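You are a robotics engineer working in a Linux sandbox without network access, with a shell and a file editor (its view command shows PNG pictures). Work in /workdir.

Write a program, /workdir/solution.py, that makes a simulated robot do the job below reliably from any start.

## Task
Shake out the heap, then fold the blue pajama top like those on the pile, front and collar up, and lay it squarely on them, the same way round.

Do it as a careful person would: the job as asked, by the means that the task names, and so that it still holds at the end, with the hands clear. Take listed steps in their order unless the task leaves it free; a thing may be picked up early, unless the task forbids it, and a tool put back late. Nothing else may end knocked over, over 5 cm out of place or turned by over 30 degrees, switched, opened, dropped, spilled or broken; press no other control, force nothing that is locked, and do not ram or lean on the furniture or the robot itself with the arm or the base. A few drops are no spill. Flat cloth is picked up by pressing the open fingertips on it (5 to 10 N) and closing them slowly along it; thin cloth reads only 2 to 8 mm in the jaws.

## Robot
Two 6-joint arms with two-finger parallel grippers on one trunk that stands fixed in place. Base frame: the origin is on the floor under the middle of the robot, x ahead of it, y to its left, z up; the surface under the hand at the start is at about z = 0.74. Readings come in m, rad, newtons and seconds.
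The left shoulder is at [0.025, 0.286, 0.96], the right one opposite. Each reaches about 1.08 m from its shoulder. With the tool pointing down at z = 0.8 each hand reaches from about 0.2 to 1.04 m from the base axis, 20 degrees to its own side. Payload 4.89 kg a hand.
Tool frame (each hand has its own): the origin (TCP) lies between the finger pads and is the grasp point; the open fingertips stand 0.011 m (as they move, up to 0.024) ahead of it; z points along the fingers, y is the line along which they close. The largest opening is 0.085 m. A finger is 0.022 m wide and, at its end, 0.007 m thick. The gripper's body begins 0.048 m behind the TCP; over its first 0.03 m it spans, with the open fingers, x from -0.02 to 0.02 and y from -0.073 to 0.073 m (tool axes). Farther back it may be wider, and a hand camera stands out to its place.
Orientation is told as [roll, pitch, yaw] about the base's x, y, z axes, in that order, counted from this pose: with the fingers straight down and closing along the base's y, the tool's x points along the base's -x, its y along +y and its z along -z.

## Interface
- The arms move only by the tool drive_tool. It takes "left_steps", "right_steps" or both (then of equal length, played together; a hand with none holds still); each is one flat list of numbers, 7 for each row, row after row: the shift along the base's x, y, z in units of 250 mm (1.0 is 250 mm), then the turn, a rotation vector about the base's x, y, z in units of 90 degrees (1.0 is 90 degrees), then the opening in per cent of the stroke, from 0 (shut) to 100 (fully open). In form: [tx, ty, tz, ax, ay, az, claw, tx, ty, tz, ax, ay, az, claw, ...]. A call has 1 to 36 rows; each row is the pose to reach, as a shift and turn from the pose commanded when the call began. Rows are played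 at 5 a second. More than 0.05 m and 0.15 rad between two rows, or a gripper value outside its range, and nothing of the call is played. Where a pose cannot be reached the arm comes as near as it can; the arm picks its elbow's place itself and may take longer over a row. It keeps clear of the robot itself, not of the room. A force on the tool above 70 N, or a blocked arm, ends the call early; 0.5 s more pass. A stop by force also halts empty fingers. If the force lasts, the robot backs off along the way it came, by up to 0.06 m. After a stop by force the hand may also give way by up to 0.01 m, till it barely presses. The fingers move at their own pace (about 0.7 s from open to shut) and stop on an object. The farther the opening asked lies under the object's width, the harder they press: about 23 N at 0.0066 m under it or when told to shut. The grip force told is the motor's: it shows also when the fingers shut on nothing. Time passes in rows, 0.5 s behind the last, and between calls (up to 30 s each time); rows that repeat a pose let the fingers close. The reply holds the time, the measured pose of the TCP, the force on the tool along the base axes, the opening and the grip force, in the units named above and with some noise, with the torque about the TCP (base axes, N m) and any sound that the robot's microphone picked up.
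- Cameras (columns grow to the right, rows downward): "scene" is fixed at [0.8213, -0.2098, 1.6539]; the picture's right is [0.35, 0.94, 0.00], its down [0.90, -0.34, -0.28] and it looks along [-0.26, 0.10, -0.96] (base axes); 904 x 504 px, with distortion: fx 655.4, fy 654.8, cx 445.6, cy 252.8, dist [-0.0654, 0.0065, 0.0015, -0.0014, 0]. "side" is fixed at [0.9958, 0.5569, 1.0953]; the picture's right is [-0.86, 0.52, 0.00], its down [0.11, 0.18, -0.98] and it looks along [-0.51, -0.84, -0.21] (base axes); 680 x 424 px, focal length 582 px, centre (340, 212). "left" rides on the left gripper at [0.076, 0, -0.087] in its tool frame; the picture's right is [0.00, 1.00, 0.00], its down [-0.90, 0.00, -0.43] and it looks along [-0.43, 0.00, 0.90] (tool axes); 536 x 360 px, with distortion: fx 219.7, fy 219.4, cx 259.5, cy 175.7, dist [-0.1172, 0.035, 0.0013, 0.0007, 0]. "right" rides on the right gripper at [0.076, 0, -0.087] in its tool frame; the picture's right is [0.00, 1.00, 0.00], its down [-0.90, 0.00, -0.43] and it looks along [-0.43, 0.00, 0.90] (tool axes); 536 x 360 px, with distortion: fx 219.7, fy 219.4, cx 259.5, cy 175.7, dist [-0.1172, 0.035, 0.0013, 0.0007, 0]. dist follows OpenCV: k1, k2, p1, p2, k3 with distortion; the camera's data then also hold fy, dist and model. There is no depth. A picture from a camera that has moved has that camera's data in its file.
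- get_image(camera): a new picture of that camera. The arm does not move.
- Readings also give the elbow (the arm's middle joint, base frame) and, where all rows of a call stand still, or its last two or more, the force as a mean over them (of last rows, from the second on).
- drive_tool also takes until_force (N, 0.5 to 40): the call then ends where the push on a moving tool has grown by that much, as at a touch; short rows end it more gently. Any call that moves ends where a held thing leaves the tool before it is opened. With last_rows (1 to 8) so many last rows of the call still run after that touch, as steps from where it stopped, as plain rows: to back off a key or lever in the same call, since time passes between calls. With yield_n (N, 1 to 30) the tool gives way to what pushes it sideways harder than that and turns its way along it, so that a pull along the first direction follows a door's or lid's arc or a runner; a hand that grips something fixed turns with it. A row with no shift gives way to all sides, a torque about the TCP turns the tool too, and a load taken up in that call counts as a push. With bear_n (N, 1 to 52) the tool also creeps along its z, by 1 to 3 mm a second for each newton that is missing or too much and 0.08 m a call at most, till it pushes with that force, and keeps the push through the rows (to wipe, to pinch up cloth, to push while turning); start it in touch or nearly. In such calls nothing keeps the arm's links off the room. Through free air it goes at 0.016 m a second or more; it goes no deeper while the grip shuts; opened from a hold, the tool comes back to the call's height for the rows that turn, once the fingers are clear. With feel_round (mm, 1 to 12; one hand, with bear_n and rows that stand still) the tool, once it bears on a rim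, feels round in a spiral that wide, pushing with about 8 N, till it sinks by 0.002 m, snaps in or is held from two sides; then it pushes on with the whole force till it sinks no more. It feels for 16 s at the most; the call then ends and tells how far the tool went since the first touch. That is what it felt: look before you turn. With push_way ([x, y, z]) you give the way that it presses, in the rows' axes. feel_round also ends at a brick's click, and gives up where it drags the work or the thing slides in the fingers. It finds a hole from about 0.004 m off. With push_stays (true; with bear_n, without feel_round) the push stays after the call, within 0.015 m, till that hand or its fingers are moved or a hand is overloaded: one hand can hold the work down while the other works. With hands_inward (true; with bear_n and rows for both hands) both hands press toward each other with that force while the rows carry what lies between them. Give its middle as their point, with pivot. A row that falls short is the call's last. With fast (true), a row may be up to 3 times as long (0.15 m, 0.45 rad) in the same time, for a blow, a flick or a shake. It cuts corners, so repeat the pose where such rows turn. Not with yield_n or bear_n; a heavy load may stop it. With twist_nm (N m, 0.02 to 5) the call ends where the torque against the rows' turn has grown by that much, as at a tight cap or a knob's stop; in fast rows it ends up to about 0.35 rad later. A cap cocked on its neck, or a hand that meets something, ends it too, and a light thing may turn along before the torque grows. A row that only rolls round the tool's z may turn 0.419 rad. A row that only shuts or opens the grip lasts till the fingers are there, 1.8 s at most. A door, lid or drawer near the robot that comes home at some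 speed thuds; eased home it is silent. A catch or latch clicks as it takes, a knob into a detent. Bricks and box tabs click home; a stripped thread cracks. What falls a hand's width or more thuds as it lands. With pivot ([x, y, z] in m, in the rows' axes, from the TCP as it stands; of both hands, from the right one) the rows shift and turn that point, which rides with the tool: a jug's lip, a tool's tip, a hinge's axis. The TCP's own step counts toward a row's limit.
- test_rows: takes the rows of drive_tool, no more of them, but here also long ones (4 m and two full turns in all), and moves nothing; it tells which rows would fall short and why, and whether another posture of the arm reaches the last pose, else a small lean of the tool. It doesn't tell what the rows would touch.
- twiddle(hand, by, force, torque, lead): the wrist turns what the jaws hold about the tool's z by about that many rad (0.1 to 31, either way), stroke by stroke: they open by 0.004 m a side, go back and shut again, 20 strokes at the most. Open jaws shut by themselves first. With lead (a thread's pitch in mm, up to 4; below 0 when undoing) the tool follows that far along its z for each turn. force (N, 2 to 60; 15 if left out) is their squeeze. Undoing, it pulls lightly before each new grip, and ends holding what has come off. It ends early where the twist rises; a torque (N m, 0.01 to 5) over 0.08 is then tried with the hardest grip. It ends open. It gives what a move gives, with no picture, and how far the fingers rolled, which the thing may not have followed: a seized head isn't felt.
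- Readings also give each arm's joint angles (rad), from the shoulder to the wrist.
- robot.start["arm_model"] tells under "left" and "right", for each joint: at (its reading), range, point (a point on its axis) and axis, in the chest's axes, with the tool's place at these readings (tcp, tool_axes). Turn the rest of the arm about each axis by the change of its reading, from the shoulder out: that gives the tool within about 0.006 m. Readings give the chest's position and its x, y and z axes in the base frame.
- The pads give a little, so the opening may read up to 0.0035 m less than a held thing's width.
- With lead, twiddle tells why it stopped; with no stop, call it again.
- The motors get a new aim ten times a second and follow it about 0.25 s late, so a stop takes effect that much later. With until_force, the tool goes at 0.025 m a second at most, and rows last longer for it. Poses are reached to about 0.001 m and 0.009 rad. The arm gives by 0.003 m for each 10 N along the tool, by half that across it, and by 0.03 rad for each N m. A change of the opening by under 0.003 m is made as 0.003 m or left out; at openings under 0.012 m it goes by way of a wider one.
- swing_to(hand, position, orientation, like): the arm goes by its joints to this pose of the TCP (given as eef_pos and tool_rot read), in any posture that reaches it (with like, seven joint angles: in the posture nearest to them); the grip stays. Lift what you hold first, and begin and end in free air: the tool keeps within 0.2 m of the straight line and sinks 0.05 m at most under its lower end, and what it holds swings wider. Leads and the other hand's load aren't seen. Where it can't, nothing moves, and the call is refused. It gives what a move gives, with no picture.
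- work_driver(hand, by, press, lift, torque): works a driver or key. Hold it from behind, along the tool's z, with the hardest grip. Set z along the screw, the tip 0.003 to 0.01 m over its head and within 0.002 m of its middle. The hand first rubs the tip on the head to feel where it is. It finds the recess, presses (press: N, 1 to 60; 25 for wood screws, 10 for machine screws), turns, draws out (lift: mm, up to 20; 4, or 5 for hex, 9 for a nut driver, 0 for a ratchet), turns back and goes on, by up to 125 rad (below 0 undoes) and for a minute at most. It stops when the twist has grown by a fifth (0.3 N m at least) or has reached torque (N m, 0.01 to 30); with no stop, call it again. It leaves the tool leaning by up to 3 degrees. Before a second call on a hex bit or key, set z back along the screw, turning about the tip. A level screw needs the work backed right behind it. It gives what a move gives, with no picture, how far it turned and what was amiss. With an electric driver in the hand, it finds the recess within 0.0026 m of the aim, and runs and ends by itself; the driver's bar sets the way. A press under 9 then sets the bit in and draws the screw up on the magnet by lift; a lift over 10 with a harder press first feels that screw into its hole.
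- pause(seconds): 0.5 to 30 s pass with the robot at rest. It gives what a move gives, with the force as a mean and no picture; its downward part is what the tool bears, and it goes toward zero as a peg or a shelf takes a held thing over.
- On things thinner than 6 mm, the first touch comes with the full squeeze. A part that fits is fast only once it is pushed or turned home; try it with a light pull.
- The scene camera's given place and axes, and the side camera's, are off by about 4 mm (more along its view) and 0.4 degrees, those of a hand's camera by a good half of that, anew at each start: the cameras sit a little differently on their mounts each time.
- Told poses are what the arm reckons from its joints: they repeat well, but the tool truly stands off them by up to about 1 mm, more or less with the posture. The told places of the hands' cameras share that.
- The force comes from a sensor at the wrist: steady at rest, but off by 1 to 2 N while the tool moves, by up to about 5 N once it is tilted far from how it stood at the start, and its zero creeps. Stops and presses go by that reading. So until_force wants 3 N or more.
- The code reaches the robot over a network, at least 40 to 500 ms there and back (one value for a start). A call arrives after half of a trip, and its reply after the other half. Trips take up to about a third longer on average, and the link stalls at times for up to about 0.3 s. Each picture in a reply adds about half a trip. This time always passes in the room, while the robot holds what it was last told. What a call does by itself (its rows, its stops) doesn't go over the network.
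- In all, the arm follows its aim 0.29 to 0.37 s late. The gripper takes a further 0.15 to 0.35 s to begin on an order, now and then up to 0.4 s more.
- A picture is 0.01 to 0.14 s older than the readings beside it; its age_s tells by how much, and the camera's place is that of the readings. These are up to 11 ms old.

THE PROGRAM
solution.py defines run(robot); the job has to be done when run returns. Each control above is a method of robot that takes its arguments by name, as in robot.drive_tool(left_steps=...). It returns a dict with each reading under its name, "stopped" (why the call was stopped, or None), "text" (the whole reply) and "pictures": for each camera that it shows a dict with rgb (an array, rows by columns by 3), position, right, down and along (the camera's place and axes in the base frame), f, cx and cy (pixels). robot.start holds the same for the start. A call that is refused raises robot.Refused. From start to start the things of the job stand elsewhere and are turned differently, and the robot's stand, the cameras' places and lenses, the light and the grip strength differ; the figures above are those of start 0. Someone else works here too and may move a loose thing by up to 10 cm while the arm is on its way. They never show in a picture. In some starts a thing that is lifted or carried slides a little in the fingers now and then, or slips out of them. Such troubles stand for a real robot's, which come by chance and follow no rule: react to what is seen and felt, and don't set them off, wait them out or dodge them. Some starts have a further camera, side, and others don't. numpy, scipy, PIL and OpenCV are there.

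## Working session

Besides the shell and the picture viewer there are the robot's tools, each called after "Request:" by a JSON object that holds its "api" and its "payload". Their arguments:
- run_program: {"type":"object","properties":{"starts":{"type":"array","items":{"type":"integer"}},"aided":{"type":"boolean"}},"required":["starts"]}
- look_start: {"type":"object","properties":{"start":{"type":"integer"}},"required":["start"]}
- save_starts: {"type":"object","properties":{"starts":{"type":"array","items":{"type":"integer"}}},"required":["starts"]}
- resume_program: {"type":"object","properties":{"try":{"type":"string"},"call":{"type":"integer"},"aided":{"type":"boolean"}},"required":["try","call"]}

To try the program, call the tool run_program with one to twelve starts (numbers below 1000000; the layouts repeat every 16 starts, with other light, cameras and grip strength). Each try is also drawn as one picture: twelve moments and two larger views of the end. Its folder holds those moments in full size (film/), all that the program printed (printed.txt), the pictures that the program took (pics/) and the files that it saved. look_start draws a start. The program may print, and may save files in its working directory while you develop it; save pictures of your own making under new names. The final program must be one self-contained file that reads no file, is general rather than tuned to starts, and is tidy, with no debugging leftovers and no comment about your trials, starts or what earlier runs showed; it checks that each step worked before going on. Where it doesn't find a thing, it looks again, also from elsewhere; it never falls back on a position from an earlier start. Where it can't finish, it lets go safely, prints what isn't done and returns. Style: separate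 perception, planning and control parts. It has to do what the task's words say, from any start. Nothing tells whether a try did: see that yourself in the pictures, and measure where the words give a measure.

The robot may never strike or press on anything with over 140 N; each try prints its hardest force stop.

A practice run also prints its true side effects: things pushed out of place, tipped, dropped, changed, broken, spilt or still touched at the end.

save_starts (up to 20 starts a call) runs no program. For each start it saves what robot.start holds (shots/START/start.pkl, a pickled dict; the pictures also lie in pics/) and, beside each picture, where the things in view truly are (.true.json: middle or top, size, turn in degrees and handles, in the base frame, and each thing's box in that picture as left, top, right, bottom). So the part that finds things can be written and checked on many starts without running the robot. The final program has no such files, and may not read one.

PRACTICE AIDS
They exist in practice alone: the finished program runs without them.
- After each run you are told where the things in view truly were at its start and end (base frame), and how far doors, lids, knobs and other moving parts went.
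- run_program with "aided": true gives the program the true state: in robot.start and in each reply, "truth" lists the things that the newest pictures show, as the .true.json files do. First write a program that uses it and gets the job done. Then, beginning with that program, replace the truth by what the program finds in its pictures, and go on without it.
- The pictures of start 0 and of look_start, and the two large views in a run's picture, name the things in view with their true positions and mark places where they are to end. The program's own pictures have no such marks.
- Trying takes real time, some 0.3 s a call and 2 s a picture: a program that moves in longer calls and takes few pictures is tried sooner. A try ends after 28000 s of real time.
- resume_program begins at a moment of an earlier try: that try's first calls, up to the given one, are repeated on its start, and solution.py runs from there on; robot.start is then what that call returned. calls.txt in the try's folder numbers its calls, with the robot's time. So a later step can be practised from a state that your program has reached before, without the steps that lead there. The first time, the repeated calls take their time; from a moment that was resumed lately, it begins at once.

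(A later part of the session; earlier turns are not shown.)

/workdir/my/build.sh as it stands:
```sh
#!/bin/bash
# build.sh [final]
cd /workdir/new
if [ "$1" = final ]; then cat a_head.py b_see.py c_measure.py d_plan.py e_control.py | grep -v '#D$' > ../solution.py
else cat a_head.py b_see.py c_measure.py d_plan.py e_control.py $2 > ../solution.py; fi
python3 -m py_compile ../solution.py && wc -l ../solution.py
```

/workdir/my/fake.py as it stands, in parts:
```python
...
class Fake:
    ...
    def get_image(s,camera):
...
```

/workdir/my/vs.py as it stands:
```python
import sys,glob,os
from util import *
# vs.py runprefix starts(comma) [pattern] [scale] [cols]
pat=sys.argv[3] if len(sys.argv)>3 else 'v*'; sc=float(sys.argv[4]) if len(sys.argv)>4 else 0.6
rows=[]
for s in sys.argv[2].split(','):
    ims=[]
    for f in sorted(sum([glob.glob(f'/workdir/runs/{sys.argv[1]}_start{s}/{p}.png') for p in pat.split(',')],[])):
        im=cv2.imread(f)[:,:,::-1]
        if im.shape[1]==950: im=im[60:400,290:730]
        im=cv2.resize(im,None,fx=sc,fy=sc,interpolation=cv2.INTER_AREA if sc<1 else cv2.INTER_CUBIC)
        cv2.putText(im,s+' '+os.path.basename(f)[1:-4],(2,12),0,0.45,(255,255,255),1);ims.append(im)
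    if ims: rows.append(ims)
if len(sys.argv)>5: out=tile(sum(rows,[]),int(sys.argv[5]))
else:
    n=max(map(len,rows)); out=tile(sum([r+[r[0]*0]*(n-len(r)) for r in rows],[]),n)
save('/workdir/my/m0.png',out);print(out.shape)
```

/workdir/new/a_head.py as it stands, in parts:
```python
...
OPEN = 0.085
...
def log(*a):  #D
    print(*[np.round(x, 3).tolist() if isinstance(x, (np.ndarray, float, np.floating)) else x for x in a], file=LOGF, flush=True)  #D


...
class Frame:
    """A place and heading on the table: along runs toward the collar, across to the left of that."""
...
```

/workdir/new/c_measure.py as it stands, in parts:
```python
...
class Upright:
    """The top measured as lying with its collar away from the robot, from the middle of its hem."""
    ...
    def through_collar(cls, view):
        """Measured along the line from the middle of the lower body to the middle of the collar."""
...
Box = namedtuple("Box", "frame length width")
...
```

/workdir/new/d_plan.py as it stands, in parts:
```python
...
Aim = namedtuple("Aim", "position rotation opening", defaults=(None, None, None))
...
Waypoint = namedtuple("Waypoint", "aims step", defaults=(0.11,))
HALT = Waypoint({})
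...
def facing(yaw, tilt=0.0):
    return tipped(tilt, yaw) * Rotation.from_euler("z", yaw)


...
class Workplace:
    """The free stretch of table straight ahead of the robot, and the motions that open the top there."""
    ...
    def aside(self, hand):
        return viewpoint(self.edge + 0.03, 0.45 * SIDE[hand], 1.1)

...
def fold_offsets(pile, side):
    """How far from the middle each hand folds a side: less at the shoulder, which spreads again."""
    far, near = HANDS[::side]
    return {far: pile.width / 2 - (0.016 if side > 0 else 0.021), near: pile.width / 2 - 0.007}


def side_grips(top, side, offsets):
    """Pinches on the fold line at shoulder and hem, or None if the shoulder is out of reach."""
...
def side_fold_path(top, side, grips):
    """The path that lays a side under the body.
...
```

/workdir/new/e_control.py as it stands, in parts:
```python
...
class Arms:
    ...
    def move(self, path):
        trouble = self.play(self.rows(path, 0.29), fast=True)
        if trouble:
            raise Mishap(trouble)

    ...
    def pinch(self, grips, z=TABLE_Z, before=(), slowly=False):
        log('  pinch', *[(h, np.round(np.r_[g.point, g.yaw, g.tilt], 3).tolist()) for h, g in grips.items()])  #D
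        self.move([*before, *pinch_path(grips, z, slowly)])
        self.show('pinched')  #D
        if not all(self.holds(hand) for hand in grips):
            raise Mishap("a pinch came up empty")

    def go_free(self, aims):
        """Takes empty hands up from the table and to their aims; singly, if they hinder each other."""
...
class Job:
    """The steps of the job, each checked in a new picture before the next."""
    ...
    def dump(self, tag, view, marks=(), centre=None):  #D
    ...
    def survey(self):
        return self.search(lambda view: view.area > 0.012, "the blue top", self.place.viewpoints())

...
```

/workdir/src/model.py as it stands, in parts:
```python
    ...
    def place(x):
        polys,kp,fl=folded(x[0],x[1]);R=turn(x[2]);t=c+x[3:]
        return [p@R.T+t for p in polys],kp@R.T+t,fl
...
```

```bash
cd /workdir; for s in 16 17 18 19 20 22 24 26 27 28 29 31; do echo == $s; grep -A2 -E '^  (flat|strip|packet)' runs/009_start$s/log.txt | grep -E '^  (flat|strip|packet)|^   [RL]' | tail -11 | cut -c1-260 | awk 'NR==1|| NR>=5'; done | head -150
```

```text
== 16
  flat [0.537, 0.001] -0.004 collar [0.474, -0.0, 0.038, 0.206] motif [0.297, 0.008] 39.2 half 0.169 0.173
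  strip [0.551, 0.002] 0.011 collar [0.463, -0.0, 0.095, 0.242] motif 36.68 
   R [-110, -108, -108, -106, -104, -104, -103, -103, -101, -99, -97, -95, -93, -93, -93, -94, -92, -92, -92, -90, -90, -88, -88, -88, -89, -87, -87, -87, -89, -89, -89, -89, -89, -90, -90, -90, -90, -90, -88, -88, -86, -86] 
   L [93, 93, 93, 95, 95, 95, 94, 94, 94, 96, 96, 96, 96, 96, 96, 95, 95, 95, 95, 95, 95, 95, 95, 95, 94, 92, 92, 92, 90, 90, 88, 88, 88, 87, 85, 85, 85, 85, 83, 83, 83, 81]
  packet beyond [-0.005, 0.002, 0.005, -0.001] sticks [0.007, 0.001, 0.006, 0.004] collar [0.117, -0.0, 0.035, 0.252] motif 29.68 fill 0.906 
   R [-84, -87, -90, -91, -94, -95, -98, -99, -100, -101, -101, -104, -105, -108, -109, -108, -109] 
   L [89, 91, 90, 89, 92, 95, 96, 99, 102, 105, 106, 107, 110, 113, 117, 118, 115]
== 17
  flat [0.54, 0.002] -0.043 collar [0.474, -0.0, 0.015, 0.197] motif [0.296, 0.013] 36.68 half 0.17 0.168
  strip [0.551, -0.003] -0.033 collar [0.465, 0.008, 0.098, 0.283] motif 33.88 
   R [-101, -98, -98, -100, -101, -101, -101, -100, -100, -98, -97, -97, -97, -96, -96, -94, -93, -93, -93, -92, -92, -92, -91, -93, -93, -92, -92, -92, -91, -91, -91, -88, -88, -90, -89, -89, -89, -88, -88, -88, -87, -87] 
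   L [99, 99, 99, 100, 98, 98, 97, 97, 97, 96, 96, 96, 95, 95, 95, 95, 94, 94, 95, 97, 97, 96, 96, 96, 94, 95, 93, 93, 92, 92, 90, 91, 89, 89, 88, 86, 86, 85, 85, 83, 84, 82]
  packet beyond [0.002, -0.001, 0.006, 0.002] sticks [0.011, 0.001, 0.006, 0.008] collar [0.127, 0.024, 0.047, 0.139] motif 30.68 fill 0.94 
   R [-91, -90, -94, -94, -93, -95, -95, -98, -100, -102, -102, -105, -107, -111, -115, -114, -110] 
   L [95, 95, 95, 95, 96, 98, 98, 101, 103, 105, 106, 108, 110, 113, 113, 115, 116]
== 18
  flat [0.546, -0.004] -0.066 collar [0.469, -0.0, -0.01, 0.152] motif [0.289, 0.011] 34.84 half 0.154 0.165
  strip [0.555, -0.013] -0.03 collar [0.469, 0.004, 0.074, 0.174] motif 27.28 
   R [-102, -102, -101, -101, -101, -99, -98, -98, -98, -95, -95, -95, -92, -92, -92, -91, -91, -91, -91, -88, -88, -88, -87, -87, -87, -84, -86, -86, -86, -85, -85, -85, -84, -84, -86, -85, -85, -85, -86, -86, -86, -86] 
   L [99, 97, 96, 96, 96, 97, 95, 95, 94, 94, 94, 94, 93, 93, 91, 92, 92, 90, 91, 91, 89, 90, 90, 88, 88, 89, 89, 89, 88, 88, 86, 86, 85, 85, 85, 84, 82, 82, 81, 81, 79, 79]
  packet beyond [-0.008, 0.002, -0.002, 0.007] sticks [0.014, 0.001, 0.005, 0.004] collar [0.12, 0.02, 0.07, 0.289] motif 31.4 fill 0.933 
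   R [-89, -90, -93, -95, -98, -100, -103, -105, -108, -111, -111, -114, -116, -117, -117, -116, -98] 
   L [98, 99, 97, 96, 96, 97, 98, 100, 101, 103, 102, 104, 105, 106, 108, 109, 111]
== 19
  flat [0.552, -0.019] 0.033 collar [0.467, -0.0, 0.071, 0.169] motif [0.303, 0.016] 21.8 half 0.09 0.078
   L [88, 88, 89, 90, 92, 91, 93, 92, 94, 93, 92, 94, 93, 93, 94, 94, 93, 93, 94, 93, 93, 92, 92, 91, 91, 90, 88, 87, 86, 86, 85, 85, 84, 84, 83, 82, 82, 81, 81, 78, 78, 77]
  strip [0.554, 0.01] 0.052 collar [0.466, -0.0, 0.044, 0.136] motif 35.96 
   R [-102, -101, -101, -102, -103, -103, -101, -100, -97, -95, -94, -92, -93, -91, -90, -90, -89, -89, -88, -88, -87, -87, -86, -86, -85, -85, -84, -84, -85, -85, -86, -84, -85, -85, -88, -86, -87, -86, -86, -85, -83, -84] 
   L [87, 86, 88, 89, 91, 90, 92, 91, 93, 92, 92, 93, 93, 92, 94, 93, 93, 94, 94, 93, 93, 92, 92, 91, 90, 90, 87, 87, 86, 86, 85, 85, 84, 84, 83, 83, 82, 82, 81, 79, 78, 78]
  packet beyond [-0.008, 0.001, -0.001, 0.003] sticks [0.009, 0.002, 0.005, 0.005] collar [0.116, 0.008, 0.05, 0.209] motif 30.0 fill 0.918 
   R [-89, -87, -90, -93, -93, -94, -94, -95, -97, -100, -105, -109, -112, -112, -115, -111, -110] 
   L [92, 94, 91, 91, 92, 94, 95, 96, 98, 99, 103, 104, 106, 109, 110, 110, 107]
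== 20
  flat [0.564, 0.006] 0.049 collar [0.468, -0.0, -0.078, 0.174] motif [0.291, 0.007] 33.96 half 0.166 0.165
  strip [0.576, 0.007] 0.059 collar [0.468, -0.004, 0.047, 0.296] motif 27.68 
   R [-121, -118, -114, -109, -105, -102, -98, -97, -96, -94, -93, -91, -90, -89, -87, -88, -86, -85, -85, -84, -83, -83, -84, -82, -83, -84, -82, -83, -81, -82, -80, -81, -82, -82, -83, -83, -84, -85, -83, -84, -84, -85] 
   L [94, 88, 85, 87, 88, 90, 91, 90, 92, 91, 91, 92, 91, 91, 90, 90, 91, 90, 90, 91, 91, 90, 88, 87, 86, 86, 85, 83, 84, 83, 81, 80, 82, 81, 81, 80, 79, 79, 78, 78, 77, 76]
  packet beyond [-0.008, -0.0, -0.001, 0.003] sticks [0.007, 0.001, 0.002, 0.012] collar [0.116, 0.008, 0.048, 0.128] motif 29.84 fill 0.914 
   R [-93, -92, -92, -91, -92, -93, -95, -100, -105, -105, -108, -111, -113, -120, -123, -122, -108] 
   L [92, 96, 95, 96, 96, 97, 98, 99, 101, 102, 103, 105, 106, 107, 109, 108, 107]
== 22
  flat [0.566, 0.004] -0.032 collar [0.475, -0.0, 0.051, 0.2] motif [0.299, 0.013] 34.56 half 0.17 0.169
  strip [0.578, 0.001] -0.022 collar [0.466, -0.004, 0.104, 0.211] motif 28.96 
   R [-104, -104, -104, -103, -101, -99, -99, -97, -94, -94, -92, -92, -89, -89, -87, -87, -87, -84, -84, -82, -82, -81, -81, -81, -81, -80, -80, -80, -80, -82, -81, -81, -83, -83, -82, -82, -84, -84, -84, -83, -83, -83] 
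   L [93, 93, 93, 94, 94, 92, 92, 91, 91, 89, 89, 89, 90, 90, 88, 88, 89, 89, 89, 87, 87, 88, 86, 86, 86, 85, 85, 83, 83, 81, 82, 82, 82, 80, 81, 79, 79, 79, 78, 78, 76, 76]
  packet beyond [-0.005, -0.001, 0.005, -0.008] sticks [0.012, 0.002, 0.005, 0.004] collar [0.115, 0.04, 0.128, 0.382] motif 30.2 fill 0.923 
   R [-86, -85, -86, -86, -85, -87, -88, -91, -95, -96, -97, -101, -102, -103, -99, -102, -91] 
   L [93, 91, 94, 95, 97, 98, 100, 103, 106, 106, 109, 110, 111, 113, 114, 114, 115]
== 24
  flat [0.563, -0.022] -0.024 collar [0.461, -0.0, 0.059, 0.173] motif [0.282, 0.005] 32.2 half 0.165 0.167
  strip [0.561, -0.032] -0.002 collar [0.466, -0.0, 0.097, 0.258] motif 28.0 
   R [-100, -102, -102, -102, -102, -102, -102, -100, -100, -97, -95, -95, -95, -95, -95, -93, -93, -91, -91, -91, -91, -91, -91, -91, -89, -89, -89, -87, -87, -85, -85, -85, -83, -83, -85, -85, -85, -85, -85, -85, -85, -85] 
   L [103, 101, 99, 99, 99, 97, 97, 95, 95, 96, 96, 96, 96, 96, 96, 96, 96, 96, 96, 94, 94, 94, 92, 92, 92, 90, 90, 88, 88, 88, 88, 86, 86, 84, 84, 82, 82, 82, 80, 80, 78, 76]
  packet beyond [-0.006, 0.003, 0.003, 0.006] sticks [0.007, 0.001, 0.006, 0.008] collar [0.12, 0.02, 0.019, 0.19] motif 31.72 fill 0.924 
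   R [-92, -93, -92, -93, -96, -99, -103, -104, -105, -108, -109, -112, -115, -118, -121, -120, -89] 
   L [96, 95, 98, 99, 99, 101, 101, 104, 105, 106, 107, 108, 109, 112, 115, 116, 111]
== 26
  flat [0.546, -0.004] 0.104 collar [0.464, -0.0, 0.049, 0.232] motif [0.287, 0.008] 34.92 half 0.161 0.165
  strip [0.553, -0.007] 0.118 collar [0.467, 0.008, 0.08, 0.361] motif 32.52 
   R [-101, -100, -99, -98, -97, -96, -94, -93, -92, -91, -90, -89, -89, -88, -87, -86, -87, -86, -86, -85, -86, -85, -86, -86, -85, -84, -83, -82, -83, -83, -82, -81, -82, -81, -83, -82, -81, -82, -81, -82, -83, -85] 
   L [94, 99, 98, 97, 95, 94, 93, 92, 91, 89, 88, 89, 88, 89, 88, 86, 87, 88, 89, 88, 88, 87, 86, 85, 84, 83, 81, 80, 81, 82, 81, 81, 80, 81, 82, 81, 81, 82, 83, 84, 85, 84]
  packet beyond [-0.005, 0.001, 0.002, 0.003] sticks [0.008, 0.001, 0.009, 0.004] collar [0.12, 0.02, -0.001, 0.288] motif 32.52 fill 0.899 
   R [-85, -84, -88, -89, -88, -88, -91, -94, -100, -101, -105, -106, -109, -111, -110, -111, -113] 
   L [83, 86, 89, 93, 94, 97, 97, 98, 99, 101, 104, 107, 107, 110, 112, 115, 118]
== 27
  flat [0.541, 0.001] -0.02 collar [0.477, -0.0, -0.06, 0.151] motif [0.298, 0.011] 37.36 half 0.169 0.17
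  strip [0.551, 0.001] -0.012 collar [0.468, 0.004, -0.047, 0.2] motif 35.2 
   R [-114, -114, -112, -110, -108, -107, -105, -103, -103, -101, -101, -99, -99, -99, -96, -96, -96, -94, -94, -94, -94, -94, -94, -93, -93, -93, -93, -91, -91, -91, -91, -90, -90, -90, -90, -90, -90, -88, -88, -88, -85, -85] 
   L [109, 105, 101, 95, 97, 98, 100, 100, 100, 100, 100, 100, 100, 100, 99, 99, 99, 97, 97, 97, 95, 95, 96, 94, 94, 94, 92, 92, 90, 90, 90, 89, 89, 89, 89, 87, 87, 87, 87, 86, 86, 86]
  packet beyond [-0.007, 0.006, 0.012, -0.008] sticks [0.005, 0.001, 0.004, 0.002] collar [0.115, 0.016, -0.063, 0.217] motif 31.24 fill 0.927 
   R [-96, -97, -98, -97, -96, -96, -95, -98, -99, -100, -99, -100, -99, -100, -99, -95, -92] 
   L [99, 99, 100, 99, 100, 103, 104, 107, 109, 110, 113, 118, 121, 122, 123, 122, 119]
== 28
  flat [0.533, 0.016] 0.048 collar [0.452, -0.0, -0.13, 0.262] motif [0.308, -0.071] 31.68 half 0.143 0.094
   L [96, 94, 93, 93, 93, 94, 92, 93, 93, 93, 94, 94, 94, 93, 93, 94, 94, 94, 95, 93, 94, 94, 92, 93, 91, 91, 90, 88, 89, 87, 87, 88, 88, 89, 89, 87, 86, 84, 83, 81, 79, 78]
  strip [0.554, 0.007] -0.041 collar [0.463, -0.004, -0.107, 0.34] motif 28.16 
   R [-98, -100, -99, -99, -98, -98, -97, -97, -95, -94, -92, -91, -91, -91, -92, -92, -91, -93, -93, -92, -92, -91, -91, -91, -90, -90, -89, -89, -89, -88, -88, -87, -87, -87, -86, -88, -87, -87, -87, -86, -84, -83] 
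   L [95, 92, 92, 93, 93, 93, 92, 92, 93, 93, 93, 94, 92, 93, 93, 93, 94, 94, 95, 93, 93, 94, 92, 93, 91, 91, 90, 88, 89, 87, 87, 88, 88, 89, 89, 88, 86, 84, 83, 81, 78, 76]
  packet beyond [-0.004, -0.0, 0.005, -0.005] sticks [0.004, 0.002, 0.002, 0.005] collar [0.119, 0.012, -0.012, 0.233] motif 31.36 fill 0.933 
   R [-90, -93, -95, -96, -95, -94, -95, -96, -97, -98, -101, -102, -105, -106, -107, -106, -102] 
   L [94, 93, 96, 99, 100, 101, 104, 106, 108, 110, 111, 112, 113, 112, 113, 112, 109]
== 29
  flat [0.54, -0.001] 0.002 collar [0.482, -0.0, 0.052, 0.207] motif [0.302, 0.014] 35.92 half 0.173 0.171
  strip [0.552, -0.003] 0.018 collar [0.472, 0.004, 0.102, 0.301] motif 30.0 
   R [-102, -103, -101, -101, -101, -99, -98, -98, -96, -94, -94, -92, -93, -93, -91, -91, -89, -89, -88, -88, -86, -86, -84, -85, -85, -85, -85, -83, -85, -86, -86, -86, -86, -86, -86, -87, -87, -87, -87, -85, -85, -84, -84] 
   L [95, 94, 94, 94, 94, 94, 93, 93, 93, 93, 93, 93, 92, 92, 92, 90, 92, 92, 89, 89, 89, 89, 89, 89, 88, 88, 88, 88, 86, 85, 85, 85, 85, 85, 85, 84, 84, 84, 84, 84, 82, 79, 79]
  packet beyond [-0.008, -0.003, 0.006, -0.001] sticks [0.007, 0.001, 0.009, 0.003] collar [0.115, 0.008, 0.017, 0.431] motif 30.4 fill 0.921 
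   R [-92, -89, -92, -91, -94, -96, -97, -100, -101, -104, -105, -106, -106, -107, -108, -107, -98] 
   L [88, 93, 92, 91, 94, 97, 100, 103, 103, 106, 109, 110, 111, 114, 118, 121, 118]
== 31
  flat [0.545, -0.012] -0.053 collar [0.463, -0.0, -0.044, 0.154] motif [0.286, 0.01] 33.96 half 0.156 0.163
  strip [0.551, -0.016] -0.032 collar [0.466, 0.004, -0.08, 0.162] motif 28.04 
   R [-99, -99, -99, -98, -98, -98, -95, -95, -95, -94, -94, -94, -93, -93, -93, -94, -94, -92, -91, -91, -91, -90, -90, -90, -89, -89, -89, -89, -88, -88, -88, -89, -89, -87, -86, -86, -84, -83, -83, -85, -84, -84] 
   L [94, 92, 93, 91, 91, 92, 92, 92, 92, 93, 93, 93, 94, 94, 94, 95, 95, 95, 94, 94, 94, 95, 93, 93, 92, 92, 92, 91, 89, 89, 88, 86, 86, 85, 83, 83, 83, 82, 82, 80, 81, 81]
  packet beyond [0.004, -0.001, -0.001, 0.006] sticks [0.011, 0.001, 0.003, 0.009] collar [0.129, 0.012, 0.049, 0.344] motif 33.4 fill 0.942 
   R [-93, -96, -97, -101, -104, -105, -104, -107, -110, -113, -114, -113, -116, -121, -122, -101, -99] 
   L [99, 98, 97, 99, 100, 101, 102, 105, 106, 107, 106, 107, 106, 107, 108, 109, 109]
```

```bash
cd /workdir/my; python3 vs.py 009 19,22,28 'v*flat*,v*side*,v*strip*,v*laid*' 0.7 5
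```

```text
(1190, 1470, 3)
```

View /workdir/my/m0.png

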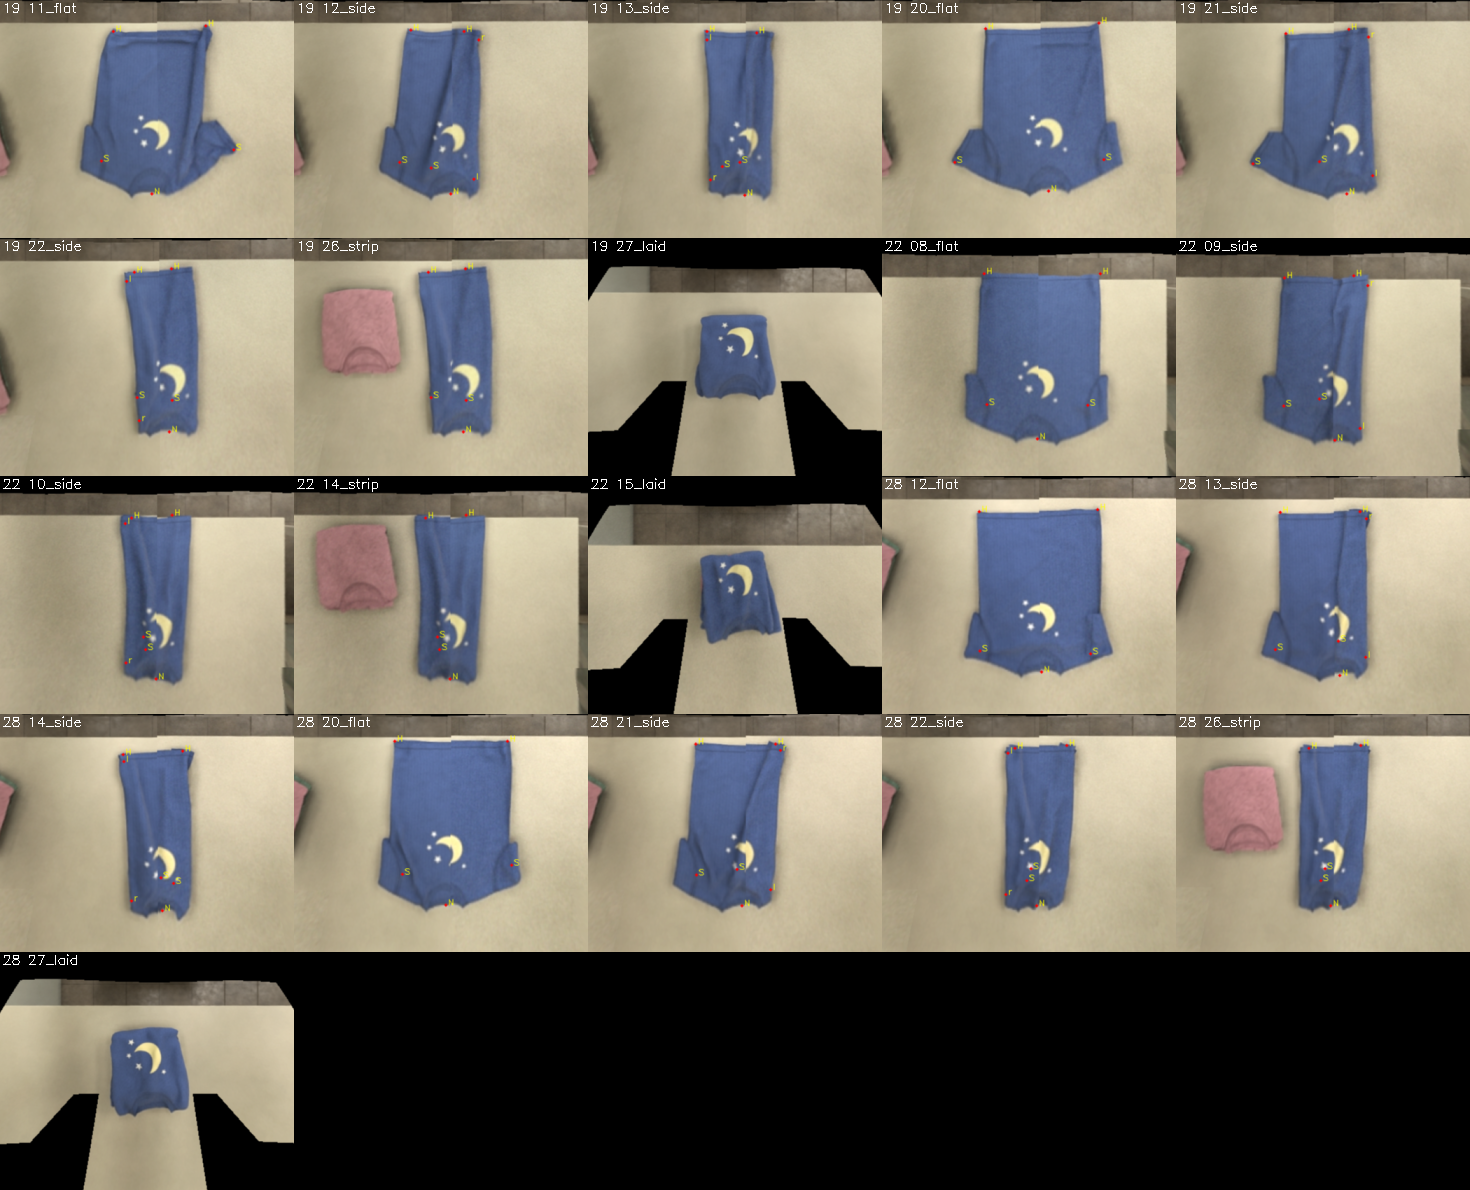

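```bash
cd /workdir; ls new runs | head -80; cat > my/drag.py <<'E'
import sys,glob,cv2,numpy as np,re
def edges(f):
    im=cv2.imread(f)[:,:,::-1].astype(float)+3
    r,g,b=np.moveaxis(im,2,0); m=((b-r)/(b+r)>0.1).astype(np.uint8)
    m=cv2.morphologyEx(m,cv2.MORPH_OPEN,np.ones((3,3)))
    rows=np.where(m.any(1))[0]
    return m,rows
for d in sorted(glob.glob(f'/workdir/runs/{sys.argv[1]}_start*')):
    fs=sorted(glob.glob(d+'/v*.png'))
    for i,f in enumerate(fs):
        if 'flat' in f and i+2<len(fs) and 'side' in fs[i+2]:
            ms=[edges(x) for x in fs[i:i+3]]; r0=ms[0][1][0]
            st=[r0+k for k in (20,50,80,110,170)]
            def E(m,s): return np.array([np.where(m[r])[0][s] if m[r].any() else 0 for r in st])*2
            print(d[-7:],f[-12:-9],'right edge moved by fold1',E(ms[1][0],0)-E(ms[0][0],0),' left edge by fold2',E(ms[2][0],-1)-E(ms[1][0],-1),'width',E(ms[2][0],-1)-E(ms[2][0],0))
E
python3 my/drag.py 009; python3 my/drag.py 008
```

```text
new:
a_head.py
b_see.py
c_measure.py
d_plan.py
e_control.py

runs:
002_start1
003_start1
003_start4
003_start8
004_start0
004_start10
004_start13
004_start14
004_start2
004_start3
004_start4
004_start5
004_start6
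004_start7
004_start8
004_start9
005_start0
005_start1
005_start10
005_start11
005_start2
005_start3
005_start4
005_start5
005_start6
005_start7
005_start8
005_start9
006_start11
007_start11
008_start0
008_start1
008_start13
008_start14
008_start2
008_start3
008_start4
008_start5
008_start6
008_start7
008_start8
008_start9
009_start16
009_start17
009_start18
009_start19
009_start20
009_start22
009_start24
009_start26
009_start27
009_start28
009_start29
009_start31
start16 v12 right edge moved by fold1 [26 24 20 20 12]  left edge by fold2 [-4  0  4  4  2] width [202 198 190 186 178]
start17 v08 right edge moved by fold1 [20 18 16 16 12]  left edge by fold2 [-2 -2  0  0  2] width [176 196 190 190 180]
start18 v09 right edge moved by fold1 [10 20 20 20 16]  left edge by fold2 [-2  2  2  6  4] width [202 196 186 180 172]
start19 v11 right edge moved by fold1 [12 24 26 26 18]  left edge by fold2 [-4 -2 -4 -2 -2] width [178 186 182 180 176]
start19 v20 right edge moved by fold1 [16 20 22 20 18]  left edge by fold2 [4 6 8 6 0] width [190 194 186 182 170]
start20 v09 right edge moved by fold1 [26 24 24 20 10]  left edge by fold2 [-2  4  2  4  0] width [208 190 180 176 164]
start22 v08 right edge moved by fold1 [22 18 20 18 12]  left edge by fold2 [-2 -2  0  2 -2] width [196 186 178 172 164]
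start24 v11 right edge moved by fold1 [26 26 26 24 14]  left edge by fold2 [0 2 4 6 0] width [202 196 190 186 170]
start26 v09 right edge moved by fold1 [14 18 20 18 12]  left edge by fold2 [ 0  0  8 10  4] width [204 188 180 176 164]
start27 v08 right edge moved by fold1 [26 24 24 22 14]  left edge by fold2 [-6 -6 -2  0 -2] width [214 204 198 190 182]
start28 v12 right edge moved by fold1 [22 22 22 20 12]  left edge by fold2 [-2 -4  0  2  2] width [202 186 182 180 176]
start28 v20 right edge moved by fold1 [20 18 18 14  4]  left edge by fold2 [-10  -2   4   4   0] width [186 188 186 188 178]
start29 v13 right edge moved by fold1 [24 22 24 20 14]  left edge by fold2 [-8 -2  0  2 -2] width [184 192 184 178 172]
start31 v10 right edge moved by fold1 [16 22 20 20 14]  left edge by fold2 [-10  -4   0   4   2] width [172 186 188 186 176]
_start2 v15 right edge moved by fold1 [20 18 18 18  6]  left edge by fold2 [ 8  6  6  4 -4] width [196 186 174 154 148]
_start5 v10 right edge moved by fold1 [14 16 14 16  2]  left edge by fold2 [-4 -6 -2 -2  0] width [166 178 180 180 176]
_start7 v08 right edge moved by fold1 [18 18 18 16 12]  left edge by fold2 [-6 -2  0  2  4] width [192 186 184 184 180]
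_start9 v13 right edge moved by fold1 [16 18 18 16 12]  left edge by fold2 [-2 -2 -2  2  0] width [178 182 184 184 178]
```

```bash
cd /workdir; sed -n '/v08 flat/,$p' runs/009_start22/log.txt | cut -c1-330; cat runs/009_start22/calls.txt | tail -50 | cut -c1-150
```

```text
v08 flat #37 t=99 cpu 4 area 0.165 ([[0.561, 0.173, 0.737], [0.563, -0.158, 0.75], [0.935, -0.149, 0.741], [0.938, 0.138, 0.741]], [1.035, -0.005, 0.742], 0.91, 0.76)
  pinch ('left', [1.004, 0.076, -0.032, 0.5]) ('right', [0.596, 0.098, -0.032, 0.0])
  pinched #38 t=106 l p[0.9923, 0.0759, 0.7692] F[-0.8, 0.0, 3.7] gap 0.0035| r p[0.5958, 0.0978, 0.7666] F[0.1, 0.6, 6.6] gap 0.0035|
v09 side #42 t=114 cpu 4 area 0.115 ([[0.569, 0.059, 0.731], [0.575, -0.139, 0.751], [0.939, -0.141, 0.741], [0.921, -0.039, 0.741]], [1.038, 0.005, 0.742], 0.65, 0.77)
  edge [92, 92, 92, 91, 91, 91, 92, 90, 90, 89, 89, 87, 88, 88, 86, 86, 85, 85, 85, 84, 84, 84, 85, 83, 83, 84, 82, 82, 83, 81, 81, 82, 82, 82, 83, 83, 83, 84, 84, 84, 84, 85, 87] collar [0.478, 0.012, 0.001, 0.002]
  pinch ('right', [0.994, -0.09, -0.032, 0.4]) ('left', [0.596, -0.091, -0.032, 0.0])
  pinched #43 t=127 l p[0.5958, -0.0917, 0.7671] F[0.8, -0.3, 7.7] gap 0.0038| r p[0.984, -0.0896, 0.7685] F[-1.2, 0.6, 1.7] gap 0.0035|
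v10 side #47 t=136 cpu 5 area 0.081 ([[0.573, 0.043, 0.741], [0.581, -0.073, 0.741], [0.955, -0.034, 0.741], [0.92, -0.04, 0.741]], [1.041, -0.003, 0.749], 0.46, 0.777)
  edge [-103, -107, -107, -107, -106, -106, -104, -101, -99, -99, -96, -94, -94, -91, -91, -91, -88, -88, -86, -85, -85, -83, -82, -82, -82, -81, -81, -81, -81, -82, -82, -82, -81, -83, -83, -82, -82, -84, -83, -83, -83, -82, -82] collar [0.478, -0.0, 0.085, 0.002]
  strip [0.578, -0.0] -0.019 collar [0.467, -0.0, 0.092, 0.198] motif 29.04 
   R [-103, -103, -103, -103, -100, -100, -98, -96, -94, -93, -91, -91, -89, -89, -88, -86, -86, -84, -84, -82, -81, -81, -81, -81, -81, -80, -80, -80, -82, -82, -81, -81, -83, -83, -83, -82, -84, -84, -84, -84, -83, -85] 
   L [94, 94, 94, 94, 95, 93, 93, 91, 91, 90, 90, 90, 90, 90, 91, 89, 89, 89, 89, 88, 88, 88, 86, 86, 86, 85, 85, 83, 83, 83, 82, 82, 82, 80, 80, 79, 79, 79, 77, 77, 76, 76]
  drift right 0.002
v11 pile #49 t=140 cpu 5 area 0.033 ([[0.573, 0.043, 0.741], [0.581, -0.073, 0.741], [0.955, -0.034, 0.741], [0.92, -0.04, 0.741]], [1.041, -0.003, 0.749], 0.46, 0.777) ('pink', [0.798, -0.608, 0.771], -84.0) ('gree', [0.8, -0.612, 0.75], -86.0)
  box [0.792, -0.613] 0.102 0.226 0.204
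push 1.0 0.364 -0.102 goal [0.718, -0.249] 0.0
  drift right 0.002
v12 pile #54 t=155 cpu 5 area 0.051 ([[0.573, 0.043, 0.741], [0.581, -0.073, 0.741], [0.955, -0.034, 0.741], [0.92, -0.04, 0.741]], [1.041, -0.003, 0.749], 0.46, 0.777) ('pink', [0.774, -0.254, 0.771], -85.0) ('gree', [0.776, -0.256, 0.75], -88.0)
  box [0.768, -0.259] 0.089 0.226 0.204
push 2 0.05 0.0 goal [0.718, -0.249] 0.0
v13 pile #59 t=165 cpu 5 area 0.045 ([[0.573, 0.043, 0.741], [0.581, -0.073, 0.741], [0.955, -0.034, 0.741], [0.92, -0.04, 0.741]], [1.041, -0.003, 0.749], 0.46, 0.777) ('pink', [0.718, -0.261, 0.771], -84.0) ('gree', [0.728, -0.262, 0.75], -86.0)
  box [0.712, -0.267] 0.113 0.228 0.203
v14 strip #62 t=168 cpu 5 area 0.081 ([[0.573, 0.043, 0.741], [0.581, -0.073, 0.741], [0.955, -0.034, 0.741], [0.92, -0.04, 0.741]], [1.041, -0.003, 0.749], 0.46, 0.777)
  strip [0.578, 0.001] -0.022 collar [0.466, -0.004, 0.104, 0.211] motif 28.96 
   R [-104, -104, -104, -103, -101, -99, -99, -97, -94, -94, -92, -92, -89, -89, -87, -87, -87, -84, -84, -82, -82, -81, -81, -81, -81, -80, -80, -80, -80, -82, -81, -81, -83, -83, -82, -82, -84, -84, -84, -83, -83, -83] 
   L [93, 93, 93, 94, 94, 92, 92, 91, 91, 89, 89, 89, 90, 90, 88, 88, 89, 89, 89, 87, 87, 88, 86, 86, 86, 85, 85, 83, 83, 81, 82, 82, 82, 80, 81, 79, 79, 79, 78, 78, 76, 76]
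  pinch ('left', [0.807, 0.061, -1.593, 0.15]) ('right', [0.804, -0.064, 1.548, 0.15])
  pinched #63 t=174 l p[0.8089, 0.0657, 0.7695] F[0.5, 0.1, 9.0] gap 0.0077| r p[0.805, -0.068, 0.7694] F[-0.4, 0.8, 6.8] gap 0.0073|
v15 laid #68 t=191 cpu 6 area 0.046 ([[0.83, -0.169, 0.79], [0.817, -0.334, 0.786], [0.767, -0.281, 0.791], [0.744, -0.241, 0.787]], [0.823, -0.24, 0.784], 0.27, 0.824) ('pink', [0.718, -0.261, 0.771], -84.0) ('gree', [0.728, -0.262, 0.75], -86.0)
  packet beyond [-0.005, -0.001, 0.005, -0.008] sticks [0.012, 0.002, 0.005, 0.004] collar [0.115, 0.04, 0.128, 0.382] motif 30.2 fill 0.923 
   R [-86, -85, -86, -86, -85, -87, -88, -91, -95, -96, -97, -101, -102, -103, -99, -102, -91] 
   L [93, 91, 94, 95, 97, 98, 100, 103, 106, 106, 109, 110, 111, 113, 114, 114, 115]
RESULT ['the collar is not in the middle']
push 0 0.042 0.0 goal [0.792, -0.613] 0.102
v16 pile #75 t=202 cpu 6 area 0.046 ([[0.855, -0.152, 0.79], [0.852, -0.318, 0.786], [0.798, -0.269, 0.79], [0.773, -0.23, 0.787]], [0.851, -0.225, 0.783], 0.27, 0.823) ('pink', [0.747, -0.251, 0.771], -81.0) ('gree', [0.756, -0.249, 0.75], -83.0)
  box [0.743, -0.254] 0.207 0.243 0.221
push -1.0 0.363 -0.105 goal [0.792, -0.613] 0.102
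v17 pile #80 t=215 cpu 6 area 0.046 ([[0.921, -0.516, 0.789], [0.9, -0.68, 0.786], [0.851, -0.626, 0.79], [0.831, -0.584, 0.787]], [0.91, -0.587, 0.783], 0.27, 0.823) ('pink', [0.803, -0.601, 0.771], -87.0) ('gree', [0.812, -0.601, 0.75], -88.0)
  box [0.799, -0.605] 0.109 0.245 0.22
END ['the collar is not in the middle'] 217.6
32 89.0 s drive_tool
33 91.1 s drive_tool
34 97.3 s drive_tool
35 99.2 s drive_tool
36 99.5 s get_image
37 99.9 s get_image
38 105.9 s drive_tool
39 111.4 s drive_tool
40 113.5 s drive_tool
41 113.8 s get_image
42 114.2 s get_image
43 127.2 s drive_tool
44 133.0 s drive_tool
45 135.9 s drive_tool
46 136.1 s get_image
47 136.6 s get_image
48 139.9 s drive_tool
49 140.2 s get_image
50 143.7 s drive_tool
51 146.8 s drive_tool
52 152.4 s drive_tool
53 155.0 s drive_tool
54 155.3 s get_image
55 157.5 s drive_tool
56 160.4 s drive_tool
57 162.6 s drive_tool
58 164.6 s drive_tool
59 164.9 s get_image
60 167.9 s drive_tool
61 168.2 s get_image
62 168.6 s get_image
63 174.1 s drive_tool
64 183.7 s drive_tool
65 186.2 s drive_tool
66 188.8 s drive_tool
67 191.3 s drive_tool
68 191.5 s get_image
69 193.0 s drive_tool
70 193.3 s get_image
71 195.0 s drive_tool
72 198.2 s drive_tool
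73 200.3 s drive_tool
74 202.0 s drive_tool
75 202.3 s get_image
76 204.8 s drive_tool
77 208.0 s drive_tool
78 212.7 s drive_tool
79 215.4 s drive_tool
80 215.7 s get_image
81 217.6 s drive_tool
```

```bash
cd /workdir; grep -E '^edge|  box' runs/009_start22/log.txt | head -3; ls runs/009_start22/ runs/009_start22/film; mkdir -p my/new_009; cp new/*.py my/new_009/
for s in 16 17 18 19 20 22 24 26 27 28 29 31; do echo $s $(grep -E '^v.. flat' runs/009_start$s/log.txt | cut -c1-22) $(ls shots/$s/pics 2>/dev/null | grep -c side); done
cat > my/x_common.py <<'E'


def setup(robot, edge, top, x, y, heading):
    job = Job(robot)
    job.pile_top = top
    job.place = Workplace(edge, Box(Frame([x, y], heading), 0.227, 0.204))
    return job


def peek(job, tag, cams=("scene",)):
    for cam in cams:
        try:
            r = job.arms.robot.get_image(camera=cam)
        except Exception as e:
            continue
        t = {t['name']: t for t in r.get('truth') or []}.get('blue pajama top')
        log('peek', tag, cam, t and (t['own_corners'], t['neck'], t['top_z']), r['left_eef_pos'], r['right_eef_pos'], r['left_wrist_force'], r['right_wrist_force'])
        cv2.imwrite('p_%s_%s.png' % (tag, cam), r['pictures'][cam]['rgb'][:, :, ::-1])


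def hem_look(job, tag, y=0.0):
    e = job.place.edge
    job.arms.go_free({"right": job.place.aside("right"), "left": Aim(np.array([e - 0.1, y, 0.9]), facing(0, 0.5), OPEN)})
    job.arms.move([Waypoint({"left": Aim(np.array([e - 0.06, y, 0.775]), facing(0, 0.6), OPEN)}), HALT])
    peek(job, tag, ["left"])
E
cat > my/x1.py <<'E'


def run(robot):
    job = setup(robot, 0.57, 0.781, 0.792, -0.613, 0.102)
    top = Upright.through_collar(job.survey())
    job.dump('flat', top.view)
    side = 1
    grips = side_grips(top, side, fold_offsets(job.place.pile, side))
    job.arms.pinch(grips, slowly=True)
    peek(job, 'a0')
    path = side_fold_path(top, side, grips)
    for i, (a, b) in enumerate([(0, 1), (1, 2), (2, 7), (7, 8), (8, 9), (9, 11), (11, 20)]):
        job.arms.move(path[a:b])
        peek(job, 'a%d' % (i + 1), ('scene', 'side'))
    job.dump('side', job.survey())
    hem_look(job, 'hem1', 0.05)
E
cat my/x_common.py my/x1.py > my/x.py; my/build.sh dev ../my/x.py
```

```text
edge 0.57 pile top 0.782
  box [0.793, -0.613] 0.117 0.226 0.203
  box [0.792, -0.613] 0.102 0.226 0.204
runs/009_start22/:
calls.txt
film
film.png
log.txt
pics
printed.txt
solution.py
v01_start.png
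v02_pile.png
v03_open.png
v04_trail.png
v05_trail.png
v06_open.png
v07_open.png
v08_flat.png
v09_side.png
v10_side.png
v11_pile.png
v12_pile.png
v13_pile.png
v14_strip.png
v15_laid.png
v16_pile.png
v17_pile.png

runs/009_start22/film:
00_0s.png
01_12s.png
02_41s.png
03_59s.png
04_72s.png
05_86s.png
06_114s.png
07_136s.png
08_152s.png
09_174s.png
10_205s.png
11_218s.png
16 v12 flat #65 t=167 cpu 0
17 v08 flat #37 t=95 cpu 0
18 v09 flat #40 t=108 cpu 0
19 v11 flat #58 t=159 cpu v20 flat #106 t=305 cp 0
20 v09 flat #42 t=105 cpu 0
22 v08 flat #37 t=99 cpu 0
24 v11 flat #56 t=150 cpu 0
26 v09 flat #44 t=126 cpu 0
27 v08 flat #37 t=94 cpu 0
28 v12 flat #61 t=158 cpu v20 flat #102 t=276 cp 0
29 v13 flat #60 t=184 cpu 0
31 v10 flat #47 t=131 cpu 0
1412 ../solution.py
```

Request:
{"api": "resume_program", "payload": {"try": "009_start22", "call": 37, "aided": true}}

```text
start 22: the program crashed; ended at 112 s after 5 calls; force stops 0; side effects: pj top is still touched; picture: runs/010_start22/film.png
truly, at the start (base frame, m): blue pajama top middle [0.788, -0.279, 0.772], its own corners (two of the hem, then the upper outer ends) [[0.751, -0.331, 0.741], [0.795, -0.27, 0.741], [0.902, -0.242, 0.741], [0.826, -0.353, 0.741]], the middle of its top edge [0.907, -0.283, 0.743], 18% lying open; folded pink pajama top middle [0.798, -0.608, 0.771], turned -84.0 degrees; folded green pajama top middle [0.8, -0.612, 0.75], turned -86.0 degrees
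truly, at the end (base frame, m): blue pajama top middle [0.817, 0.005, 0.745], its own corners (two of the hem, then the upper outer ends) [[0.56, 0.158, 0.737], [0.564, -0.149, 0.75], [0.935, -0.143, 0.741], [0.936, 0.131, 0.741]], the middle of its top edge [1.034, 0.011, 0.742], 87% lying open
Traceback (most recent call last):
  File "solution.py", line 1406, in run
    peek(job, 'a0')
    ~~~~^^^^^^^^^^^
  File "solution.py", line 1388, in peek
    log('peek', tag, cam, t and (t['own_corners'], t['neck'], t['top_z']), r['left_eef_pos'], r['right_eef_pos'], r['left_wrist_force'], r['right_wrist_force'])
                                                                           ~^^^^^^^^^^^^^^^^
KeyError: 'left_eef_pos'
```

```bash
cd /workdir; sed -i "s/, r\['left_eef_pos'\].*/, *[job.arms.reading[k] for k in ('left_eef_pos', 'right_eef_pos', 'left_wrist_force', 'right_wrist_force')])/" my/x_common.py; cat my/x_common.py my/x1.py > my/x.py; my/build.sh dev ../my/x.py
```

```text
1412 ../solution.py
```

Request:
{"api": "resume_program", "payload": {"try": "009_start22", "call": 37, "aided": true}}

```text
start 22: the program ran to its end; ended at 140 s after 32 calls; force stops 0; side effects: none; picture: runs/011_start22/film.png
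truly, at the start (base frame, m): blue pajama top middle [0.788, -0.279, 0.772], its own corners (two of the hem, then the upper outer ends) [[0.751, -0.331, 0.741], [0.795, -0.27, 0.741], [0.902, -0.242, 0.741], [0.826, -0.353, 0.741]], the middle of its top edge [0.907, -0.283, 0.743], 18% lying open; folded pink pajama top middle [0.798, -0.608, 0.771], turned -84.0 degrees; folded green pajama top middle [0.8, -0.612, 0.75], turned -86.0 degrees
truly, at the end (base frame, m): blue pajama top middle [0.819, -0.021, 0.747], its own corners (two of the hem, then the upper outer ends) [[0.565, 0.057, 0.733], [0.573, -0.136, 0.75], [0.937, -0.139, 0.741], [0.911, -0.02, 0.741]], the middle of its top edge [1.037, 0.003, 0.748], 66% lying open; folded pink pajama top middle [0.798, -0.608, 0.771], turned -84.0 degrees; folded green pajama top middle [0.8, -0.612, 0.75], turned -86.0 degrees
```

```bash
cd /workdir; cut -c1-300 runs/011_start22/log.txt; ls runs/011_start22
```

```text
v01 flat #3 t=102 cpu 1 area 0.165 ([[0.561, 0.173, 0.737], [0.563, -0.158, 0.75], [0.935, -0.149, 0.741], [0.938, 0.138, 0.741]], [1.035, -0.005, 0.742], 0.91, 0.76)
  pinch ('left', [1.004, 0.076, -0.032, 0.5]) ('right', [0.596, 0.098, -0.032, 0.0])
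  pinched #4 t=112 l p[0.9925, 0.0764, 0.7692] F[-0.9, 0.0, 3.7] gap 0.0038| r p[0.5964, 0.099, 0.7667] F[1.2, 0.2, 5.9] gap 0.0038|
peek a0 scene ([[0.56, 0.158, 0.737], [0.563, -0.147, 0.749], [0.935, -0.142, 0.741], [0.936, 0.132, 0.741]], [1.034, 0.012, 0.742], 0.762) [0.9925, 0.0764, 0.7692] [0.5964, 0.099, 0.7667] [-0.9, 0.0, 3.7] [1.2, 0.2, 5.9]
peek a1 scene ([[0.558, 0.152, 0.738], [0.565, -0.147, 0.75], [0.935, -0.138, 0.741], [0.936, 0.123, 0.741]], [1.035, 0.015, 0.745], 0.787) [0.9949, 0.0765, 0.7973] [0.5926, 0.0984, 0.7953] [-0.8, 0.1, -0.6] [-0.2, 0.0, -0.6]
peek a1 side ([[0.558, 0.152, 0.738], [0.565, -0.147, 0.75], [0.935, -0.138, 0.741], [0.936, 0.123, 0.741]], [1.035, 0.015, 0.745], 0.787) [0.9949, 0.0765, 0.7973] [0.5926, 0.0984, 0.7953] [-0.8, 0.1, -0.6] [-0.2, 0.0, -0.6]
peek a2 scene ([[0.559, 0.086, 0.75], [0.568, -0.143, 0.75], [0.935, -0.138, 0.741], [0.923, 0.059, 0.741]], [1.038, -0.002, 0.782], 0.855) [0.9946, 0.0394, 0.8623] [0.5897, 0.0713, 0.839] [-1.4, 0.0, -1.1] [0.3, 0.7, 0.0]
peek a2 side ([[0.559, 0.083, 0.75], [0.568, -0.143, 0.75], [0.935, -0.138, 0.741], [0.923, 0.059, 0.741]], [1.038, -0.002, 0.782], 0.855) [0.9946, 0.0394, 0.8623] [0.5897, 0.0713, 0.839] [-1.4, 0.0, -1.1] [0.3, 0.7, 0.0]
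peek a3 scene ([[0.56, -0.001, 0.791], [0.575, -0.135, 0.751], [0.941, -0.142, 0.741], [0.926, -0.025, 0.741]], [1.039, -0.072, 0.831], 0.914) [0.9882, -0.0595, 0.9165] [0.5869, -0.0061, 0.8806] [-1.1, -0.7, -0.4] [0.3, -0.4, -0.3]
peek a3 side ([[0.56, 0.0, 0.791], [0.575, -0.135, 0.751], [0.941, -0.142, 0.741], [0.926, -0.025, 0.741]], [1.039, -0.071, 0.831], 0.914) [0.9882, -0.0595, 0.9165] [0.5869, -0.0061, 0.8806] [-1.1, -0.7, -0.4] [0.3, -0.4, -0.3]
peek a4 scene ([[0.562, 0.039, 0.756], [0.575, -0.135, 0.751], [0.94, -0.141, 0.741], [0.915, -0.023, 0.741]], [1.04, -0.036, 0.788], 0.871) [0.9931, -0.0217, 0.8787] [0.5882, 0.0288, 0.8448] [-0.2, -0.8, -0.4] [0.3, -1.0, -0.1]
peek a4 side ([[0.562, 0.039, 0.756], [0.575, -0.135, 0.751], [0.94, -0.141, 0.741], [0.915, -0.023, 0.741]], [1.04, -0.036, 0.788], 0.871) [0.9931, -0.0217, 0.8787] [0.5882, 0.0288, 0.8448] [-0.2, -0.8, -0.4] [0.3, -1.0, -0.1]
peek a5 scene ([[0.567, 0.059, 0.733], [0.574, -0.135, 0.751], [0.938, -0.139, 0.741], [0.911, -0.02, 0.741]], [1.037, -0.004, 0.75], 0.773) [0.9954, 0.0626, 0.7824] [0.5918, 0.0826, 0.7813] [0.7, -1.7, 0.2] [-1.0, -1.5, 0.1]
peek a5 side ([[0.567, 0.059, 0.733], [0.574, -0.135, 0.751], [0.938, -0.139, 0.741], [0.911, -0.02, 0.741]], [1.037, -0.004, 0.75], 0.773) [0.9954, 0.0626, 0.7824] [0.5918, 0.0826, 0.7813] [0.7, -1.7, 0.2] [-1.0, -1.5, 0.1]
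peek a6 scene ([[0.565, 0.059, 0.733], [0.573, -0.136, 0.75], [0.937, -0.139, 0.741], [0.911, -0.02, 0.741]], [1.036, 0.005, 0.747], 0.77) [0.9927, 0.0805, 0.7759] [0.5963, 0.0992, 0.7734] [0.8, -1.5, 0.6] [-0.8, -1.4, -0.2]
peek a6 side ([[0.565, 0.059, 0.733], [0.573, -0.136, 0.75], [0.937, -0.139, 0.741], [0.911, -0.02, 0.741]], [1.036, 0.005, 0.747], 0.77) [0.9927, 0.0805, 0.7759] [0.5963, 0.0992, 0.7734] [0.8, -1.5, 0.6] [-0.8, -1.4, -0.2]
peek a7 scene ([[0.565, 0.057, 0.733], [0.573, -0.136, 0.75], [0.937, -0.139, 0.741], [0.911, -0.02, 0.741]], [1.037, 0.003, 0.748], 0.769) [0.9927, 0.0956, 0.8252] [0.596, 0.1144, 0.8234] [0.5, -1.2, 0.0] [-0.9, -0.8, -0.7]
peek a7 side ([[0.565, 0.057, 0.733], [0.573, -0.136, 0.75], [0.937, -0.139, 0.741], [0.911, -0.02, 0.741]], [1.037, 0.003, 0.748], 0.769) [0.9927, 0.0956, 0.8252] [0.596, 0.1144, 0.8234] [0.5, -1.2, 0.0] [-0.9, -0.8, -0.7]
v02 side #14 t=134 cpu 2 area 0.115 ([[0.565, 0.057, 0.733], [0.573, -0.136, 0.75], [0.937, -0.139, 0.741], [0.911, -0.02, 0.741]], [1.037, 0.003, 0.748], 0.66, 0.769)
peek hem1 left ([[0.565, 0.057, 0.733], [0.573, -0.136, 0.75], [0.937, -0.139, 0.741], [0.911, -0.02, 0.741]], [1.037, 0.003, 0.748], 0.769) [0.51, 0.0498, 0.7755] [0.6006, -0.449, 1.1005] [0.0, -0.4, 0.0] [-0.6, 0.7, -0.6]
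calls.txt
film
film.png
log.txt
p_a0_scene.png
p_a1_scene.png
p_a1_side.png
p_a2_scene.png
p_a2_side.png
p_a3_scene.png
p_a3_side.png
p_a4_scene.png
p_a4_side.png
p_a5_scene.png
p_a5_side.png
p_a6_scene.png
p_a6_side.png
p_a7_scene.png
p_a7_side.png
p_hem1_left.png
pics
printed.txt
solution.py
v01_flat.png
v02_side.png
```

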